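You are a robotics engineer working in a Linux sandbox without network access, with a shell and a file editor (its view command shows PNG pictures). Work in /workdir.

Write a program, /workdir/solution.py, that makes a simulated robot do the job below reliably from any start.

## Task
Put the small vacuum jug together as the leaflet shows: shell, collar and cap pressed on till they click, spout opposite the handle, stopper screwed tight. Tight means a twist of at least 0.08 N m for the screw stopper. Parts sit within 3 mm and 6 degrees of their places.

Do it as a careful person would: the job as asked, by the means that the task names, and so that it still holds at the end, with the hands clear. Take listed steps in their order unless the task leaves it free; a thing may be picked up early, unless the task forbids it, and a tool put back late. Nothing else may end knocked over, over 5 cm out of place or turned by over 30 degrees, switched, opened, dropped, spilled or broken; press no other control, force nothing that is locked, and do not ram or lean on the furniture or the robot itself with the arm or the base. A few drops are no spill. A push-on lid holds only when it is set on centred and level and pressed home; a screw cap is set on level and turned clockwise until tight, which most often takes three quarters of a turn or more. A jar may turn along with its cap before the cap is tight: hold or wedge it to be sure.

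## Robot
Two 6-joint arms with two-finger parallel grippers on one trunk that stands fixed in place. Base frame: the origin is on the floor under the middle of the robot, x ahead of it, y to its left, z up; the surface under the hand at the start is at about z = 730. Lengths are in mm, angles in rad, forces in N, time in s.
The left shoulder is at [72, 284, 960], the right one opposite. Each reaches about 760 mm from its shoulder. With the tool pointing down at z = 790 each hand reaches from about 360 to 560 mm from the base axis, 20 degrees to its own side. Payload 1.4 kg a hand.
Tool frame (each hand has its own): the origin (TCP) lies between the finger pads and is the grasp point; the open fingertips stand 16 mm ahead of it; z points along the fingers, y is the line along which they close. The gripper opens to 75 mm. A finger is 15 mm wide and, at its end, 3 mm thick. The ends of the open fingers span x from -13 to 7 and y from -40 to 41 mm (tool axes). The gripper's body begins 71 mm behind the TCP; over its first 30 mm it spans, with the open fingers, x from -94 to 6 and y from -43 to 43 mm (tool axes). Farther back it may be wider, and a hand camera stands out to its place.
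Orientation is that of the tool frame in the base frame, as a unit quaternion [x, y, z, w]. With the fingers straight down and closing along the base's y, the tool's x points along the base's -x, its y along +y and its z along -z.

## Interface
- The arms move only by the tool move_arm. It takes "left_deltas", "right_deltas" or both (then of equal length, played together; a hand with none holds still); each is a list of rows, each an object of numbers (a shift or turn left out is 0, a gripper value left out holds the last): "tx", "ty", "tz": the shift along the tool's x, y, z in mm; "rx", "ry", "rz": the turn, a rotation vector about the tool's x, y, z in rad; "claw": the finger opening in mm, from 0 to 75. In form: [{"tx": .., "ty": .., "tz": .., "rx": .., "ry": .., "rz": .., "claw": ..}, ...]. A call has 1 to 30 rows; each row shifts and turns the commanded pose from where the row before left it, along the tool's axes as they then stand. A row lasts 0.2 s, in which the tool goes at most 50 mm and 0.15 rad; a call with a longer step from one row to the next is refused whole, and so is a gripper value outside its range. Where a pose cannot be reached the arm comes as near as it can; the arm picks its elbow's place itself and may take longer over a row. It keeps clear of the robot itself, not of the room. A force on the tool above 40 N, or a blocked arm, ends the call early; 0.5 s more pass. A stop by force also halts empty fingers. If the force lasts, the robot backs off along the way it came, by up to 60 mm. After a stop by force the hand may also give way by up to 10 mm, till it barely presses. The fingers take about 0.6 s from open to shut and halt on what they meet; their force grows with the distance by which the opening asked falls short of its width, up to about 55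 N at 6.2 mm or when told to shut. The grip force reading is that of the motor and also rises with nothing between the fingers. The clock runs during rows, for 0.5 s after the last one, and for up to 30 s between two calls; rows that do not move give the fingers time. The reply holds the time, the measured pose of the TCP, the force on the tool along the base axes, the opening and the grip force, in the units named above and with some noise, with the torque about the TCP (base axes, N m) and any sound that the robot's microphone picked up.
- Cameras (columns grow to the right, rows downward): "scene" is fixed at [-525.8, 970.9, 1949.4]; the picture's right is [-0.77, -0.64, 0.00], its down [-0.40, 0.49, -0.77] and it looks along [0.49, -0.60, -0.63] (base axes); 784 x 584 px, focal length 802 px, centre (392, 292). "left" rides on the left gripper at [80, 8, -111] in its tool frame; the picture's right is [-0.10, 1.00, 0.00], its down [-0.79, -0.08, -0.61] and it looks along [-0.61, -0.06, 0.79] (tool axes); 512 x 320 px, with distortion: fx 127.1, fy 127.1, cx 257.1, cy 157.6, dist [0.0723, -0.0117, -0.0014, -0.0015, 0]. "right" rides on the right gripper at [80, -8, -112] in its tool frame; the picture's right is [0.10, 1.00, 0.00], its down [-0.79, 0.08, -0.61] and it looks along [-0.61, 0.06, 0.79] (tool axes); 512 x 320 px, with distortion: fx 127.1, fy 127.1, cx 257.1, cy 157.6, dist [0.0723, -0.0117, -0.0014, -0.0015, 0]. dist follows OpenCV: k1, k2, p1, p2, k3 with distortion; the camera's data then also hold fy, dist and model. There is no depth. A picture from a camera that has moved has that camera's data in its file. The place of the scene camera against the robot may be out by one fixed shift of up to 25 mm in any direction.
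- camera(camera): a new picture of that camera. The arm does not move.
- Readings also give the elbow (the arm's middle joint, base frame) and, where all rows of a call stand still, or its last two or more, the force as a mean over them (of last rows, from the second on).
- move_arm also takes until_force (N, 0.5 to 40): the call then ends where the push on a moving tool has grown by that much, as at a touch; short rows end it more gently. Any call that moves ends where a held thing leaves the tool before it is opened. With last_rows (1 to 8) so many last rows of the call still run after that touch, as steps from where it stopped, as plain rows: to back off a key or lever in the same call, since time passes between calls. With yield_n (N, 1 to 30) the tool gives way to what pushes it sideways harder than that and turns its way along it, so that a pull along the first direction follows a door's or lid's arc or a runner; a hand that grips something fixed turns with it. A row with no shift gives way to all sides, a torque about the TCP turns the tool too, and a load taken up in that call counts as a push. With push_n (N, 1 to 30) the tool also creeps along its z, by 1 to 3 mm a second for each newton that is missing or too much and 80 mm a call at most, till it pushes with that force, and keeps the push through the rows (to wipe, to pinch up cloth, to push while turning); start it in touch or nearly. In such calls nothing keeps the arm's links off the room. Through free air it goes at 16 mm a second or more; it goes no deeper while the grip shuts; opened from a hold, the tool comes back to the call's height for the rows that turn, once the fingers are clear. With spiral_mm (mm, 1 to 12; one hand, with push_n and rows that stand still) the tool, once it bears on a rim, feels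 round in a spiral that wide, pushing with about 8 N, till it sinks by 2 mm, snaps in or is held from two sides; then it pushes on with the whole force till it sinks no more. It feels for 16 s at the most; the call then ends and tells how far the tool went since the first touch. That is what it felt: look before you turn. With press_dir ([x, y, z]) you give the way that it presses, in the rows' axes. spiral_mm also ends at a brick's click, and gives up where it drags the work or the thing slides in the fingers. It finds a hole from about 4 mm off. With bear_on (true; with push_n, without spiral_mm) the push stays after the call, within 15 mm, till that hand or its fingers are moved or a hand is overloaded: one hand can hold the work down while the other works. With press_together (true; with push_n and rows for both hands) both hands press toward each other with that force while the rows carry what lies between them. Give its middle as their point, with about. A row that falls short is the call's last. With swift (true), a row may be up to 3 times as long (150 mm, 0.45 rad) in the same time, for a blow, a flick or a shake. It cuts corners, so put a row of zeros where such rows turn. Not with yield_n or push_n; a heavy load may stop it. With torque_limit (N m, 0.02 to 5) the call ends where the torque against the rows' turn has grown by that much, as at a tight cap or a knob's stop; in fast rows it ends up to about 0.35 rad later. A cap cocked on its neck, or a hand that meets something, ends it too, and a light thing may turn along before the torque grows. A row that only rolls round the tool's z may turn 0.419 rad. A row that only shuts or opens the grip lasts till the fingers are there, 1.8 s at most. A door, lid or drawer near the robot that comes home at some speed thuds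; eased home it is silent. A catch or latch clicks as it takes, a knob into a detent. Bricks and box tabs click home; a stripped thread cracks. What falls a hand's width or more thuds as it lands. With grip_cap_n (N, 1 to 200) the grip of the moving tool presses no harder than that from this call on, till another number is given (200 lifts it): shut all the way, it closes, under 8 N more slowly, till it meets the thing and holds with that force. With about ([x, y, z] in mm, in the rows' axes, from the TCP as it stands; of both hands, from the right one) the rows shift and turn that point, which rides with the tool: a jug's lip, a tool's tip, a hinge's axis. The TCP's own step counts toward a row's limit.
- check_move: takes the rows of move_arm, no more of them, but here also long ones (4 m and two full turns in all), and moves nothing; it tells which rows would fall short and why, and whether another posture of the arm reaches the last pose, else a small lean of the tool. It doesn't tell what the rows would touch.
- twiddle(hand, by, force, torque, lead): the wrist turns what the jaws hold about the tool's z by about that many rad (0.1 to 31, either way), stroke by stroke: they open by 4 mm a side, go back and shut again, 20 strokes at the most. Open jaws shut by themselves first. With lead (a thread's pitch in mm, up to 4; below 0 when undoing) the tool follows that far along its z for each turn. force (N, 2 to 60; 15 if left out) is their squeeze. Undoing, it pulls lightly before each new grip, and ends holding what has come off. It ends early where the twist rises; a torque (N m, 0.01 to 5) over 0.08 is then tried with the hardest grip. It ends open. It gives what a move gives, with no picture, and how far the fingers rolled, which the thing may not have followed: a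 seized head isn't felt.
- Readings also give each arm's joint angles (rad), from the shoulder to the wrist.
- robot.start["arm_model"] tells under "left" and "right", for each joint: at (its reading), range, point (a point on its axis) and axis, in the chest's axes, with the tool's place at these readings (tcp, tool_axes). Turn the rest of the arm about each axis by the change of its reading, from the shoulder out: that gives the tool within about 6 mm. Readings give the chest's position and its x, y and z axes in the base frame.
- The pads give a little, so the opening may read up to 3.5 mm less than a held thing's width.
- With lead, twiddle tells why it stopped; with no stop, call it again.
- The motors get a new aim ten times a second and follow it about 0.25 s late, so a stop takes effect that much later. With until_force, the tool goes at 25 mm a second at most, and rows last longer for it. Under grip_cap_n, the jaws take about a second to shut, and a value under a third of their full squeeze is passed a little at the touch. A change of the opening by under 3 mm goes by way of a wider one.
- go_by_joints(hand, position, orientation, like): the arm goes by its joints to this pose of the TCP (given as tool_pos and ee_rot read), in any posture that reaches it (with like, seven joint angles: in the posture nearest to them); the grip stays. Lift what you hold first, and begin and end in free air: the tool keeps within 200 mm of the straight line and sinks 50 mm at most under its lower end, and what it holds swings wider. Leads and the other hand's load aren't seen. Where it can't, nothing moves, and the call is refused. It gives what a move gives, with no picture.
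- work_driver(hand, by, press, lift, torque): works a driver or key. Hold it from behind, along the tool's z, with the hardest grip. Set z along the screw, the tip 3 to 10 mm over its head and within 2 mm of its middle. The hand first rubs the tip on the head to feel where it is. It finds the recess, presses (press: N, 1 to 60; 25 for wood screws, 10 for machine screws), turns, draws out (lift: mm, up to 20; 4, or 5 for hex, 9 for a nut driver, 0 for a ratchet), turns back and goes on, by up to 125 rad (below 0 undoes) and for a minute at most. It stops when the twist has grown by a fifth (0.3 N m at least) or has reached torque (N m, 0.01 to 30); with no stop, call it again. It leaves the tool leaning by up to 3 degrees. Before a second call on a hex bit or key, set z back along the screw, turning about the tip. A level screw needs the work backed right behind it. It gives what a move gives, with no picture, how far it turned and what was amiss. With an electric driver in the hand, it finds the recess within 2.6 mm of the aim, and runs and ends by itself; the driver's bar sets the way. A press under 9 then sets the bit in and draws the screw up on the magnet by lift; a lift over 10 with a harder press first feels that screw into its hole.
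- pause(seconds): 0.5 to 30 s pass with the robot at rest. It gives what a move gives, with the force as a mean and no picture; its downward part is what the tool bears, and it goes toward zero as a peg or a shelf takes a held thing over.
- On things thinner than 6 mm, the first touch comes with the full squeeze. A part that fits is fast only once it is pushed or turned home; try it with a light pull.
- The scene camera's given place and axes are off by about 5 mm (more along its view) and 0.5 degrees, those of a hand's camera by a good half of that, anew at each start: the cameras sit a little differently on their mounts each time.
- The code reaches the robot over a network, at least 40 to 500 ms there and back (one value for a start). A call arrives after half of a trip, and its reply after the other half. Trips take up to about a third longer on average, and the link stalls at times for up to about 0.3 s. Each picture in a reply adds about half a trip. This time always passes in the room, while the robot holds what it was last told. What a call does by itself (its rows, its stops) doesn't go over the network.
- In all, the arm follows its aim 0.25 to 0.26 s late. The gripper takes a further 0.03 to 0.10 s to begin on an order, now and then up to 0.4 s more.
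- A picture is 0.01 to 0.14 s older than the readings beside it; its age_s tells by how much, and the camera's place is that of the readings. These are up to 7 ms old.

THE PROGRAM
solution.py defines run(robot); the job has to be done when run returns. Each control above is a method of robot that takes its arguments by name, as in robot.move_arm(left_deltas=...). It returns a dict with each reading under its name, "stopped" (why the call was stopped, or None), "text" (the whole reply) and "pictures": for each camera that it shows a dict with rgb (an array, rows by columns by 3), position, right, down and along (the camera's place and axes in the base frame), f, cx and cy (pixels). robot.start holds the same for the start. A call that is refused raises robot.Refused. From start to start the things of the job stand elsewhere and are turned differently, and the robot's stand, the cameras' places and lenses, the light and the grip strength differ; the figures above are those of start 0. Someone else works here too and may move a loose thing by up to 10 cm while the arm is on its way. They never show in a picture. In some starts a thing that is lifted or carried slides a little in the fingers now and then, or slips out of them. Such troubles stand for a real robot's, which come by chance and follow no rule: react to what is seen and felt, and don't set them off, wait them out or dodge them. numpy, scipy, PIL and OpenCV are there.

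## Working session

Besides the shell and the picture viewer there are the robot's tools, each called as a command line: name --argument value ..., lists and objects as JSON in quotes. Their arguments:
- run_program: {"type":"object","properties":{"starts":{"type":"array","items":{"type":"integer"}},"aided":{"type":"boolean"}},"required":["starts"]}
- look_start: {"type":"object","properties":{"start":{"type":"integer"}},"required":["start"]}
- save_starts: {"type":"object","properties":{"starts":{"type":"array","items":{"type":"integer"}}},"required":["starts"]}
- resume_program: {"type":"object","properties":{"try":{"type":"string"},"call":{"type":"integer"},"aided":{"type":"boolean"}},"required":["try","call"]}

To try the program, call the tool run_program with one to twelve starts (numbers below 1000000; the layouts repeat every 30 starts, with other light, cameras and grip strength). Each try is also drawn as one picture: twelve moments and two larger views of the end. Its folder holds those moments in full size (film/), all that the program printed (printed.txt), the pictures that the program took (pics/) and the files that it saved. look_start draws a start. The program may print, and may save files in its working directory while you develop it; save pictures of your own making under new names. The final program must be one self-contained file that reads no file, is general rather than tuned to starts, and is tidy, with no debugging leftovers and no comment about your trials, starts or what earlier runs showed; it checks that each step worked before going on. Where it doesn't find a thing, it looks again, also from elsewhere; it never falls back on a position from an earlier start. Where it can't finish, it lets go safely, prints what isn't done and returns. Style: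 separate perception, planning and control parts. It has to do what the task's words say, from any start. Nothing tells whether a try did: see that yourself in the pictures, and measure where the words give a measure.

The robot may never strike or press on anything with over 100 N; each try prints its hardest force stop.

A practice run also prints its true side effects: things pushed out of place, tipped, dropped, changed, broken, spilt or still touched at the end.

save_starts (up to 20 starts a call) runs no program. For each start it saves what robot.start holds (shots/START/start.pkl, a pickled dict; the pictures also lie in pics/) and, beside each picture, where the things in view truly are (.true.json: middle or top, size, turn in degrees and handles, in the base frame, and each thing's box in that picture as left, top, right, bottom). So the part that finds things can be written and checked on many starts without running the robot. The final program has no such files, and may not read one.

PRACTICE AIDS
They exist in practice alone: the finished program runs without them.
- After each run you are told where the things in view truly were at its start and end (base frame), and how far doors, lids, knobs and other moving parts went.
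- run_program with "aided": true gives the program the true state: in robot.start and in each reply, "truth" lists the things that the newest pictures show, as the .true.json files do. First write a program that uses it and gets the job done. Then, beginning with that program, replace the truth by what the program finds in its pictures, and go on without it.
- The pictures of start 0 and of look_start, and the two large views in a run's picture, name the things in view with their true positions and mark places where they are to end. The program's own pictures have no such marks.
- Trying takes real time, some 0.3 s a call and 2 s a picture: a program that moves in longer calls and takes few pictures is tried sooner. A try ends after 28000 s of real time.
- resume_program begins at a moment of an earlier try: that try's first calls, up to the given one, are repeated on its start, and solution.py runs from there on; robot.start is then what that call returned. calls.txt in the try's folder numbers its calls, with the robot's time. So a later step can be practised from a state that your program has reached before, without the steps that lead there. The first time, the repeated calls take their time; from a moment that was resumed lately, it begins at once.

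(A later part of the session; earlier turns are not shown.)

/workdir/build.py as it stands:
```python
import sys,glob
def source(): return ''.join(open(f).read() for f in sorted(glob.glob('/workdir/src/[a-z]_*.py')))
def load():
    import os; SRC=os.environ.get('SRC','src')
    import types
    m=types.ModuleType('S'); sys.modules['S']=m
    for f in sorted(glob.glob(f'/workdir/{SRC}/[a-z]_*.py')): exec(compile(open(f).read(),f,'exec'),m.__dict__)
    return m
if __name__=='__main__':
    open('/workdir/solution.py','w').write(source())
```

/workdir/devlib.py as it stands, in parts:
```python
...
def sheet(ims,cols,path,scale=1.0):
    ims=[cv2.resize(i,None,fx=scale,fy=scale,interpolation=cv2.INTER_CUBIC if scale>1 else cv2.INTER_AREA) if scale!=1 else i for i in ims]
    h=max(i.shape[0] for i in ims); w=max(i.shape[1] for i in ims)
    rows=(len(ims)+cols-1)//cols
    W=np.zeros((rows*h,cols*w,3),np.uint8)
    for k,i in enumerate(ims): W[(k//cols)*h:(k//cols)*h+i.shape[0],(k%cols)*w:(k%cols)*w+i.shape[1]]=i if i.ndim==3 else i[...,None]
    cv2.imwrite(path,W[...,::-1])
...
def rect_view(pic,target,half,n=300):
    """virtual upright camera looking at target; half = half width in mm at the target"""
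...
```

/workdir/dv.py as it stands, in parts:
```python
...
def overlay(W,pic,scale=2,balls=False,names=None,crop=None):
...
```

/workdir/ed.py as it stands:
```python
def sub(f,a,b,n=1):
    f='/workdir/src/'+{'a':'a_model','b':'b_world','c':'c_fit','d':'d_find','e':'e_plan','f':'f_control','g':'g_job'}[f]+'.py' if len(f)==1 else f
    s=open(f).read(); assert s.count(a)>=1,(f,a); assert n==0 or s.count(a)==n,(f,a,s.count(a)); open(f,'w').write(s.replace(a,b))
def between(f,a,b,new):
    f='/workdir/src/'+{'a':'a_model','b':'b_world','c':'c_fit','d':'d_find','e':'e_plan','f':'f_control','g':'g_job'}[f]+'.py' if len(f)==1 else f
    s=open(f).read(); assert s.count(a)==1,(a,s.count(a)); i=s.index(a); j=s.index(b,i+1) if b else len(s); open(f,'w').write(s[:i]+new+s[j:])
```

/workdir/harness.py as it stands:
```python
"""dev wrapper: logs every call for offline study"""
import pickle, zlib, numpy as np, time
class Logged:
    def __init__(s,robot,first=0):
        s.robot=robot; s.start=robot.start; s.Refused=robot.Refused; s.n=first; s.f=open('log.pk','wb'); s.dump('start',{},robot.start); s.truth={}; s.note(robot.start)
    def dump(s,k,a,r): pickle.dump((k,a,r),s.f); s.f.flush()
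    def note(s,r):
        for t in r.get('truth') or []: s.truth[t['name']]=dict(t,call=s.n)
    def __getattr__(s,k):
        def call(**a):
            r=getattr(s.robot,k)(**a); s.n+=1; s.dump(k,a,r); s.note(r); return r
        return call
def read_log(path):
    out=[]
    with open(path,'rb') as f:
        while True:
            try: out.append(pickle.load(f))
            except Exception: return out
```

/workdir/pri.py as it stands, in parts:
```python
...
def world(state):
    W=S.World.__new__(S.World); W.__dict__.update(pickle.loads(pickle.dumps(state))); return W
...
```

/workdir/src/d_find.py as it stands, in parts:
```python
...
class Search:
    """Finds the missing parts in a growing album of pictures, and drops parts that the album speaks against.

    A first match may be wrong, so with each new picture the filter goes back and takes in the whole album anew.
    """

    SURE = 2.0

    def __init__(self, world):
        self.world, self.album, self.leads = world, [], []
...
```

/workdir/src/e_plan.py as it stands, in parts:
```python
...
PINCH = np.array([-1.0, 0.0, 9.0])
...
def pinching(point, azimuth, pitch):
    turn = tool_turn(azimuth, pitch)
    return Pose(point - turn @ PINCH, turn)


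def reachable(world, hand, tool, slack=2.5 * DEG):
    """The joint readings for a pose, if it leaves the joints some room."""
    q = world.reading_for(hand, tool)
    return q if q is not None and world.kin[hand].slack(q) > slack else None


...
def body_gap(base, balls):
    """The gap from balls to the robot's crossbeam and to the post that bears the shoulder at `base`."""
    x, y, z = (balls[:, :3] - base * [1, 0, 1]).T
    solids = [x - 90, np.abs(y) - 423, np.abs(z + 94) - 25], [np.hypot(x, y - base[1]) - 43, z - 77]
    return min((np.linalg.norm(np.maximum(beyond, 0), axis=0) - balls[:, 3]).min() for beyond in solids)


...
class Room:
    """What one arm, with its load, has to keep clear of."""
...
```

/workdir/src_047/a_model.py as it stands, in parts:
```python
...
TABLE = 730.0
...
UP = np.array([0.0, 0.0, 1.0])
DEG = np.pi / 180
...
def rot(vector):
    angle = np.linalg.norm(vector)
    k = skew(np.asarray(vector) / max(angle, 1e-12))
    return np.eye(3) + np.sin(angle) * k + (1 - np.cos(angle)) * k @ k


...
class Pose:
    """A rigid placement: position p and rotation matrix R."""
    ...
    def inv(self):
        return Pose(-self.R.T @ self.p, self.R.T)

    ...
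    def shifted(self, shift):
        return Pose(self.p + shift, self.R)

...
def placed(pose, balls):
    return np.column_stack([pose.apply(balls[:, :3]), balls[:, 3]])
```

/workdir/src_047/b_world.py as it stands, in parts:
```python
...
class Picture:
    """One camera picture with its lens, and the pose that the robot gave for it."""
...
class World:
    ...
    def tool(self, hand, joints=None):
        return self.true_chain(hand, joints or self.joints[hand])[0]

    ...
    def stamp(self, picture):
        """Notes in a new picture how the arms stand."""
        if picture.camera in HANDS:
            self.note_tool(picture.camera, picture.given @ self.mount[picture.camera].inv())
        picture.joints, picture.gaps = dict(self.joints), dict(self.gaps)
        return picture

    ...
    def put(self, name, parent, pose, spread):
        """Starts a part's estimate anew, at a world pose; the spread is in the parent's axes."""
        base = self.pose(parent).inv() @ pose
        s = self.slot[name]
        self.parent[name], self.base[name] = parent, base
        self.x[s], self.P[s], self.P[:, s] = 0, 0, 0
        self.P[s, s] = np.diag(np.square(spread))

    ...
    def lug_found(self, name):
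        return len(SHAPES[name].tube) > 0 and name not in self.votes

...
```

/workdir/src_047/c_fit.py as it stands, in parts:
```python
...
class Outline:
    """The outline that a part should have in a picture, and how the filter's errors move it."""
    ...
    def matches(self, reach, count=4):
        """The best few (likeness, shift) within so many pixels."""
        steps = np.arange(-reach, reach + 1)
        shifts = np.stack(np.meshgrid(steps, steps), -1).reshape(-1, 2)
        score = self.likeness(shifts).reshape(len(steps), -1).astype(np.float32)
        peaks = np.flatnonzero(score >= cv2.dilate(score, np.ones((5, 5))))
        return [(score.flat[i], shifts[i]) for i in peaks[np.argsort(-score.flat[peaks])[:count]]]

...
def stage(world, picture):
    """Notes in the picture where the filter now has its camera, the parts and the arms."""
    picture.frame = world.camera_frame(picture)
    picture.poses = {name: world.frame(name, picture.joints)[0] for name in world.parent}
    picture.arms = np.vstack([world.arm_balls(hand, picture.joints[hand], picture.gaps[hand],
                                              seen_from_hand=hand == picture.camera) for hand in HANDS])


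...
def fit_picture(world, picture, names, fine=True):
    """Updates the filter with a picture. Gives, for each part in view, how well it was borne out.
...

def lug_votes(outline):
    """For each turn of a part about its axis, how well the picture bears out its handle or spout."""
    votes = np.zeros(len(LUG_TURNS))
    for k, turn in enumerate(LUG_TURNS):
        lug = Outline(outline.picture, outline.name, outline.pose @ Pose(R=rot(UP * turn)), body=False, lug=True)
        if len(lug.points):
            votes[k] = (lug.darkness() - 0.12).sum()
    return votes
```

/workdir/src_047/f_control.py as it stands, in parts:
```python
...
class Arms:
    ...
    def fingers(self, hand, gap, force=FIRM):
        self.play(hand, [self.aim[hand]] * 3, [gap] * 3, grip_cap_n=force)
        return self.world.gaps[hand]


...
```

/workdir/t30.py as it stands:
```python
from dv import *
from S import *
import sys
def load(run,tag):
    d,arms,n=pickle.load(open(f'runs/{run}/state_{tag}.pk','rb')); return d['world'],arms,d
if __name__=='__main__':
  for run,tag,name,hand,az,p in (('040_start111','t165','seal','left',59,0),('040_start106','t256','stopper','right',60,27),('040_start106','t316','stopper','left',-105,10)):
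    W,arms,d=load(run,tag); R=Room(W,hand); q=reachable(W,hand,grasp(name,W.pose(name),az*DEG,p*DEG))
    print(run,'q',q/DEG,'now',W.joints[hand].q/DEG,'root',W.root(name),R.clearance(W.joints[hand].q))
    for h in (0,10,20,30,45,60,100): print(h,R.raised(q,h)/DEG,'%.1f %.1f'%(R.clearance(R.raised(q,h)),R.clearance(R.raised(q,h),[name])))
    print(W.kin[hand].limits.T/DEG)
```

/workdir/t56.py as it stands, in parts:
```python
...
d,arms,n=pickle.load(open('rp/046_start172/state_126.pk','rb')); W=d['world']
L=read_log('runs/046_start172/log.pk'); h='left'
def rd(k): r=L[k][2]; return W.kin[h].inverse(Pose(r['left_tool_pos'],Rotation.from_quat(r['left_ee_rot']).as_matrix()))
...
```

```bash
cd /workdir && python - <<'E'
from ed import *
sub('c','''def lug_votes(outline):''','''def best_swing(world, picture, name, point):
    """The pose that the picture bears out best, of a held part that may have swung about a point between the fingers."""
    stage(world, picture)
    hand = world.parent[name]
    pivot = world.tool(hand) @ Pose(point)
    swung = [pivot @ Pose(R=rot([0, angle, 0])) @ pivot.inv() @ world.pose(name) for angle in np.arange(-46, 47, 2) * DEG]
    shown = [Outline(picture, name, pose, lug=world.lug_found(name)) for pose in swung]
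    return max(shown, key=lambda outline: outline.matches(2)[0][0] if outline.usable else 0).pose


def lug_votes(outline):''')
E
cat > t57.py <<'E'
from t30 import *
from harness import read_log
d,arms,n=pickle.load(open('rp/046_start172/state_t130.pk','rb')); W=d['world']
L=read_log('runs/046_start172/log.pk'); h='left'
P=[W.stamp(Picture(c,L[k][2]['pictures'][c])) for k,c in ((129,'right'),(130,'left'))]
pic=P[1]; stage(W,pic); pivot=W.tool(h)@Pose(PINCH)
for a in range(-46,47,4):
    pose=pivot@Pose(R=rot([0,a*DEG,0]))@pivot.inv()@W.pose('shell'); print(a,end=' ')
    for pic in P:
        stage(W,pic); o=Outline(pic,'shell',pose,lug=True); m=o.matches(2)[0]; print('%.2f %d %s'%(m[0],len(o.points),m[1]),end=' | ')
    print()
W.put('shell',h,best_swing(W,P[1],'shell',PINCH),[1.5,.6,1.5,DEG,2*DEG,DEG]); print(W.pose('shell').tilt/DEG)
for p in P[::-1]: print(fit_picture(W,p,list(W.parent)),W.pose('shell').tilt/DEG)
cv2.imwrite('v/a.png',np.hstack([overlay(W,p,2) for p in P])[...,::-1])
E
OMP_NUM_THREADS=1 python t57.py
```

```text
-46 0.08 150 [1 0] | 0.20 366 [1 2] | 
-42 0.07 154 [0 0] | 0.22 366 [-1 -2] | 
-38 0.07 164 [ 2 -1] | 0.16 433 [-2 -1] | 
-34 0.08 176 [-2 -2] | 0.16 416 [-2  1] | 
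-30 0.08 175 [-2  1] | 0.15 407 [-2  1] | 
-26 0.07 175 [ 1 -2] | 0.15 401 [-1  1] | 
-22 0.07 174 [0 1] | 0.13 387 [1 1] | 
-18 0.08 175 [ 1 -2] | 0.15 382 [2 2] | 
-14 0.13 173 [ 2 -2] | 0.16 377 [2 2] | 
-10 0.14 171 [2 1] | 0.16 387 [2 2] | 
-6 0.12 170 [-2  2] | 0.17 387 [2 1] | 
-2 0.11 165 [ 1 -2] | 0.19 390 [2 2] | 
2 0.11 157 [0 2] | 0.19 398 [-2  2] | 
6 0.10 150 [0 1] | 0.23 406 [-1 -1] | 
10 0.14 146 [ 0 -2] | 0.33 413 [ 0 -2] | 
14 0.21 144 [ 0 -2] | 0.41 398 [-1 -1] | 
18 0.16 141 [-2  2] | 0.52 390 [ 0 -2] | 
22 0.58 139 [ 1 -2] | 0.66 389 [ 0 -2] | 
26 0.48 136 [-2  1] | 0.43 387 [-1 -2] | 
30 0.27 131 [2 2] | 0.34 381 [0 0] | 
34 0.15 125 [0 2] | 0.32 377 [0 1] | 
38 0.09 120 [ 0 -1] | 0.28 304 [-2  2] | 
42 0.08 82 [1 2] | 0.25 274 [-1  0] | 
46 0.08 74 [0 2] | 0.25 268 [-2 -1] | 
21.393720116621342
{'shell': (np.float64(0.8776265050975796), np.float64(0.8314606741573034)), 'collar': (np.float64(0.6182477254796465), np.float64(0.33798449612403103)), 'stopper': (np.float64(0.9453719625106225), np.float64(1.0)), 'cap': (np.float64(0.953451633453369), np.float64(0.4494382022471911)), 'seal': (np.float64(0.9035135230283863), np.float64(1.0))} 21.79037980878974
{'shell': (np.float64(0.5868932236707937), np.float64(0.4465863453815261)), 'foot': (np.float64(0.7895469665527343), np.float64(0.6601307189542484)), 'liner': (np.float64(0.6067805616424498), np.float64(0.9650127226463104)), 'collar': (np.float64(0.7798928637514), np.float64(1.0)), 'seal': (np.float64(0.858151231889102), np.float64(1.0))} 21.527771471641724
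```

```bash
cd /workdir && export OMP_NUM_THREADS=1 && cat dv.py && cat devlib.py | head -70 && python - <<'E'
from harness import read_log
for run,nm in (('035_start5','shell'),('045_start151','cap')):
    L=read_log(f'runs/{run}/log.pk')
    for k in range(len(L)-1,0,-1):
        t=[t for t in L[k][2].get('truth') or [] if nm in t['name'] or 'housing' in t['name']]
        if t and (run!='045_start151' or k<470): print(run,k,len(L),t); break
    if run=='035_start5': print([t['name'] for t in L[0][2]['truth']]); print(L[0][2]['arm_model']['left']['range'])
    del L
E
ls runs/045_start151/o_4[4-7]* runs/035_start5 | head -80 | tr '\n' ' '
```

```text
import build, numpy as np, cv2, pickle
S=build.load()
from devlib import sheet, load_start
from geo import NAMES, truth_pos
np.set_printoptions(suppress=True,linewidth=200,precision=2)
def truth_table(things):
    out={}
    for t in things:
        if t['name'] in NAMES:
            n=NAMES[t['name']]; out[n]=(truth_pos(t),np.radians(t['yaw'])+(np.pi if n=='shell' else 0),t['tilt'])
    return out
def read_pose(r,h): return S.Pose(r[h+'_tool_pos'],S.Rotation.from_quat(r[h+'_ee_rot']).as_matrix())
def overlay(W,pic,scale=2,balls=False,names=None,crop=None):
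    im=cv2.resize(pic.rgb,None,fx=scale,fy=scale,interpolation=cv2.INTER_CUBIC)
    for o in S.outlines(W,pic,names if names is not None else list(W.parent)):
        for (u,v),w in zip((o.pixels+.5)*scale-.5,o.weights):
            cv2.circle(im,(int(round(u)),int(round(v))),0 if scale<4 else 1,(0,255,0) if w>.7 else (0,255,255),-1)
    if balls:
        cam=pic.frame[0]; h,w=pic.rgb.shape[:2]
        u,v=np.meshgrid(np.arange(w),np.arange(h)); px=np.stack([u,v],-1).reshape(-1,1,2).astype('f4')
        K=np.array([[pic.focal[0],0,pic.centre[0]],[0,pic.focal[1],pic.centre[1]],[0,0,1]])
        xy=cv2.undistortPoints(px,K,pic.dist).reshape(-1,2); P=cam.apply(np.c_[xy,np.ones(len(xy))]*3000)
        m=np.concatenate([S.behind_balls(pic.arms,p,cam.p) for p in np.array_split(P,20)]).reshape(h,w)
        m=cv2.resize(m.astype('u1'),None,fx=scale,fy=scale,interpolation=cv2.INTER_NEAREST)
        cv2.drawContours(im,cv2.findContours(m,cv2.RETR_LIST,cv2.CHAIN_APPROX_NONE)[0],-1,(255,0,255),1)
    if crop is not None: im=im[crop[1]*scale:crop[3]*scale,crop[0]*scale:crop[2]*scale]
    return im
def side_view(W,pic,name,pose=None,px=4,draw=True,span=None):
    """picture warped onto the vertical plane through the part's axis that faces the camera"""
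    S.outlines(W,pic,[]); cam=pic.frame[0]; P=pose or pic.poses[name]; sh=S.SHAPES[name]; eye=P.local(cam.p)
    a=S.unit(eye*[1,1,0]); r=np.cross(S.UP,a); w,z0,z1=span or (sh.radius+8,-12,sh.height+14)
    x=np.arange(-w,w,1/px); z=np.arange(z1,z0,-1/px)
    X=P.apply(x[None,:,None]*r+z[:,None,None]*S.UP)
    im=cv2.remap(pic.rgb,pic.project(cam.local(X)).astype('f4'),None,cv2.INTER_CUBIC)
    im=(255*np.clip(im/max(np.percentile(im,99),60),0,1)**.8).astype('u1')
    if draw:
        pts=sh.body_outline(eye,3)[0]; t=(eye@a)/((eye-pts)@a); Q=eye+(pts-eye)*t[:,None]
        for u,v in zip((Q@r+w)*px,(z1-Q[:,2])*px): cv2.circle(im,(int(round(u)),int(round(v))),0,(0,255,0),-1)
    for zz in range(int(z0/10)*10,int(z1),10): cv2.putText(im,str(zz),(0,int((z1-zz)*px)+4),0,.3,(255,0,0))
    return im,np.degrees(np.arctan2(eye[2]-sh.height/2,np.hypot(*eye[:2]))),np.linalg.norm(eye-S.UP*sh.height/2)
def replay(run,cb=None):
    from harness import read_log
    L=read_log(f'/workdir/runs/{run}/log.pk') if not run.startswith('006') else pickle.load(open(f'/workdir/runs/{run}/log.pkl','rb'))
    W=S.World(L[0][2]); pics=[]; seen={}
    for i,(k,a,r) in enumerate(L):
        for n,(p,y,t) in truth_table(r.get('truth') or []).items():
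            if t: W.forget(n)
            elif n not in W.parent or np.linalg.norm(p-seen[n])>4: W.put_on_table(n,p[:2],2); seen[n]=p
        if 'left_tool_pos' in r and i:
            for h in S.HANDS: W.note_tool(h,read_pose(r,h)); W.gaps[h]=r[h+'_finger_gap']
        for c,d in (r.get('pictures') or {}).items():
            pic=W.stamp(S.Picture(c,d)); v=S.fit_picture(W,pic,list(W.parent)); S.outlines(W,pic,[])
            pics.append((i,pic,v,{n:pic.frame[0].inv()@p for n,p in pic.poses.items()}))
            if cb: cb(W,i,pic,v)
    return W,pics
import numpy as np, pickle, cv2, json
from scipy.spatial.transform import Rotation as Rot
def sheet(ims,cols,path,scale=1.0):
    ims=[cv2.resize(i,None,fx=scale,fy=scale,interpolation=cv2.INTER_CUBIC if scale>1 else cv2.INTER_AREA) if scale!=1 else i for i in ims]
    h=max(i.shape[0] for i in ims); w=max(i.shape[1] for i in ims)
    rows=(len(ims)+cols-1)//cols
    W=np.zeros((rows*h,cols*w,3),np.uint8)
    for k,i in enumerate(ims): W[(k//cols)*h:(k//cols)*h+i.shape[0],(k%cols)*w:(k%cols)*w+i.shape[1]]=i if i.ndim==3 else i[...,None]
    cv2.imwrite(path,W[...,::-1])
def load_start(s):
    d=pickle.load(open(f'/workdir/shots/{s}/start.pkl','rb')); T={}
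    for c in ['scene','left','right']:
        for t in json.load(open(f'/workdir/shots/{s}/pics/000_{c}.true.json'))['things']:
            e=T.setdefault(t['name'],dict(t,boxes={}))
            if 'box' in t: e['boxes'][c]=t['box']
    return d,T
def rect_view(pic,target,half,n=300):
    """virtual upright camera looking at target; half = half width in mm at the target"""
    C=np.array(pic['position'],float); a=np.array(target,float)-C; D=np.linalg.norm(a); a/=D
    r=np.cross(a,[0,0,1.]); r/=np.linalg.norm(r); dn=np.cross(a,r)
    g=(np.arange(n)-(n-1)/2)*2*half/n
    P=np.array(target)+g[None,:,None]*r+g[:,None,None]*dn
    Rm=np.array([pic['right'],pic['down'],pic['along']]); q=(P-C)@Rm.T
    x=q[...,0]/q[...,2]; y=q[...,1]/q[...,2]
    if 'dist' in pic:
        k1,k2,p1,p2,k3=pic['dist']; r2=x*x+y*y; f=1+k1*r2+k2*r2*r2
        x,y=x*f+2*p1*x*y+p2*(r2+2*x*x), y*f+p1*(r2+2*y*y)+2*p2*x*y
    im=cv2.remap(pic['rgb'],(x*pic['f']+pic['cx']).astype('f4'),(y*pic['f']+pic['cy']).astype('f4'),cv2.INTER_CUBIC)
    return im,np.degrees(np.arcsin(-a[2])),D
035_start5 128 129 [{'name': 'steel shell', 'centre': [641.0, 368.0, 768.0], 'size': [151.0, 107.0, 148.0], 'yaw': 44.0, 'tilt': 94, 'foot_top_z': [681.0, 856.0]}]
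['jug foot', 'buffer ring', 'silvered liner', 'sealing ring', 'tea infuser', 'steel shell', 'pouring collar', 'screw stopper', 'steel cap']
[[-2.58309, 3.01942], [-1.53589, 2.05949], [0.0, 0.0], [0.03491, 3.05433], [-1.53589, 1.53589], [0.03491, 3.10669], [-2.05949, 2.05949]]
045_start151 469 1447 [{'name': 'steel cap', 'centre': [319.0, 45.0, 953.0], 'size': [60.0, 60.0, 15.0], 'yaw': 131.0, 'tilt': 179, 'foot_top_z': [945.0, 962.0]}]
runs/045_start151/o_441_right.jpg runs/045_start151/o_449_scene.jpg runs/045_start151/o_450_left.jpg runs/045_start151/o_451_right.jpg runs/045_start151/o_454_left.jpg runs/045_start151/o_454_right.jpg runs/045_start151/o_454_scene.jpg runs/045_start151/o_455_scene.jpg runs/045_start151/o_458_right.jpg runs/045_start151/o_461_right.jpg runs/045_start151/o_466_right.jpg runs/045_start151/o_469_left.jpg runs/045_start151/o_470_right.jpg runs/045_start151/o_473_left.jpg runs/045_start151/o_474_right.jpg  runs/035_start5: calls.txt film film.png log.pk o_000_left.jpg o_000_right.jpg o_000_scene.jpg o_003_scene.jpg o_005_left.jpg o_007_left.jpg o_009_left.jpg o_012_right.jpg o_014_right.jpg o_016_right.jpg o_021_left.jpg o_024_left.jpg o_032_left.jpg o_036_left.jpg o_037_right.jpg o_042_left.jpg o_043_right.jpg o_053_left.jpg o_054_right.jpg o_058_left.jpg o_061_left.jpg o_066_left.jpg o_070_left.jpg o_071_right.jpg o_074_left.jpg o_075_right.jpg o_083_left.jpg o_084_right.jpg o_089_left.jpg o_090_right.jpg o_096_left.jpg o_097_right.jpg o_103_left.jpg o_104_right.jpg o_115_left.jpg o_116_right.jpg o_119_left.jpg o_122_left.jpg o_126_left.jpg out.txt pics printed.txt solution.py state_pre_buffer.pk state_pre_liner.pk state_pre_shell.pk state_trouble.pk 
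```

```bash
cd /workdir && export OMP_NUM_THREADS=1 && cat > t58.py <<'E'
from t30 import *
from harness import read_log
from devlib import rect_view
L=read_log('runs/045_start151/log.pk'); ims=[]
for k in (450,451,454,458,461):
    for c,p in (L[k][2].get('pictures') or {}).items():
        if c!='scene':
            im,e,D=rect_view(p,[452,-188,737],60,400); print(k,c,e,D); ims.append(im)
sheet(ims,3,'v/a.png')
E
python t58.py
```

```text
450 left 32.343792101200705 771.7782388743544
451 right 60.5867105725524 353.3463739731879
458 right 48.43633946490058 180.02749789962644
461 right 39.123958871922895 152.45635441004092
```

View /workdir/v/a.png

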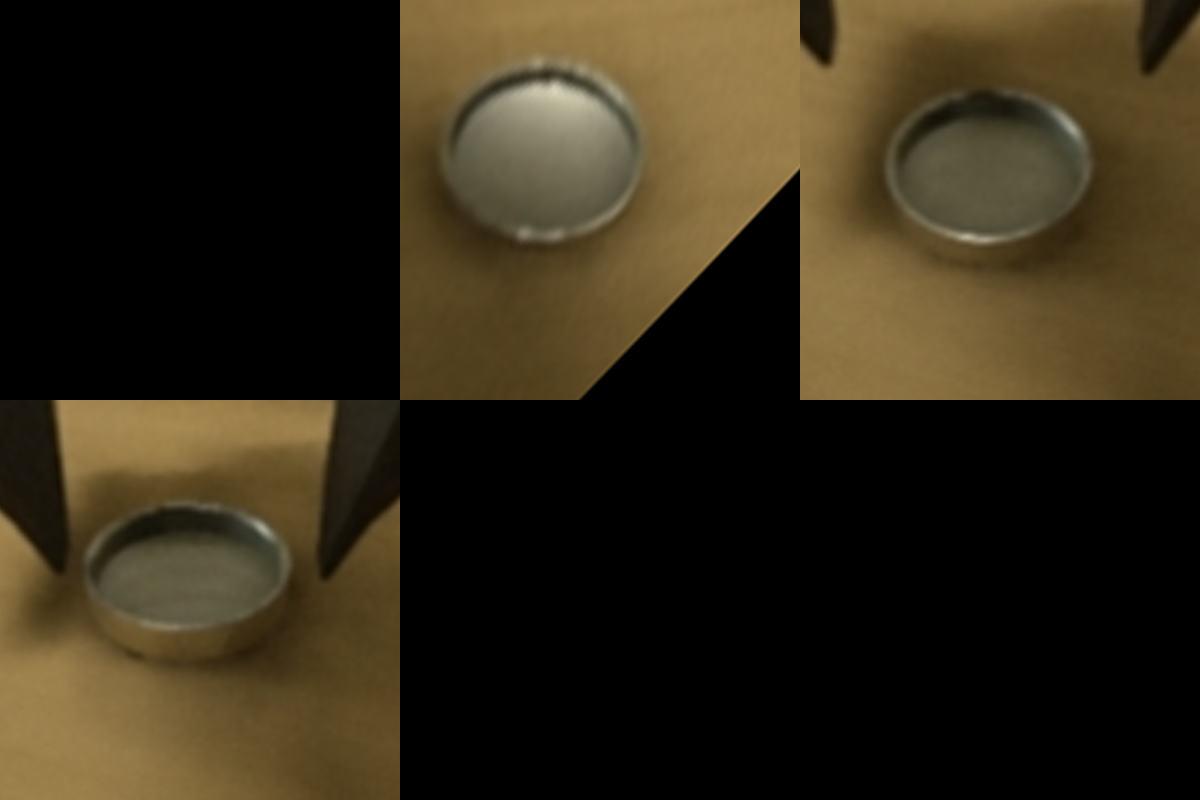

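```bash
cd /workdir && export OMP_NUM_THREADS=1 && cat > t59.py <<'E'
from t30 import *
W,A,d=load('046_start172','pre_buffer'); h='left'; b=W.kin[h].base
for n in list(W.parent): W.base[n].p[0]+=2000
R=Room(W,h,75,other=False)
for p in (-50,-45,-40,-35,0,35,45,53):
    print('pitch',p)
    for r in (250,300,350,400,450,500,550,600,650):
        o=''
        for a in range(-120,121,15):
            t=pinching(np.append(b[:2]+r*rot(UP*-.4)[:2,0],TABLE+25),-.4+a*DEG,p*DEG); q=reachable(W,h,t)
            o+='.' if q is None or reachable(W,h,t.shifted(UP*20)) is None else '#' if body_gap(b,placed(t,R.bulk))>4 else 'b'
        print('  ',r,o,end='\n' if r in(350,500,650) else '')
E
python t59.py
```

```text
pitch -50
   250 bb#####...#######   300 #####.......#####   350 ####.........####
   400 ###...........###   450 ###...........###   500 ##.............##
   550 #...............#   600 #...............#   650 .................
pitch -45
   250 bb###############   300 ######.....######   350 #####.......#####
   400 ####.........####   450 ###...........###   500 ##.............##
   550 ##..............#   600 #...............#   650 .................
pitch -40
   250 bb###############   300 #######...#######   350 #####.......#####
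   400 ####.........####   450 ###...........###   500 ##.............##
   550 ##.............##   600 #...............#   650 .................
pitch -35
   250 bb###############   300 #################   350 ######.....######
   400 #####.......#####   450 ####.........####   500 ###...........###
   550 ##.............##   600 #...............#   650 .................
pitch 0
   250 #################   300 #################   350 .################
   400 .################   450 .################   500 .#####.....######
   550 ................#   600 .................   650 .................
pitch 35
   250 ..#####bbbbbb##..   300 ..#############..   350 ..#############..
   400 ..#############..   450 ..##############.   500 ..#############..
   550 ...###########...   600 .....#######.....   650 .................
pitch 45
   250 ...####...bbb##..   300 ...######bb####..   350 ..#############..
   400 ..#############..   450 ..#############..   500 ..#############..
   550 ...###########...   600 ....#########....   650 ......#####......
pitch 53
   250 ...###.....bb#...   300 ...###########...   350 ...###########...
   400 ...############..   450 ..#############..   500 ...###########...
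   550 ...###########...   600 ....#########....   650 .....#######.....
```

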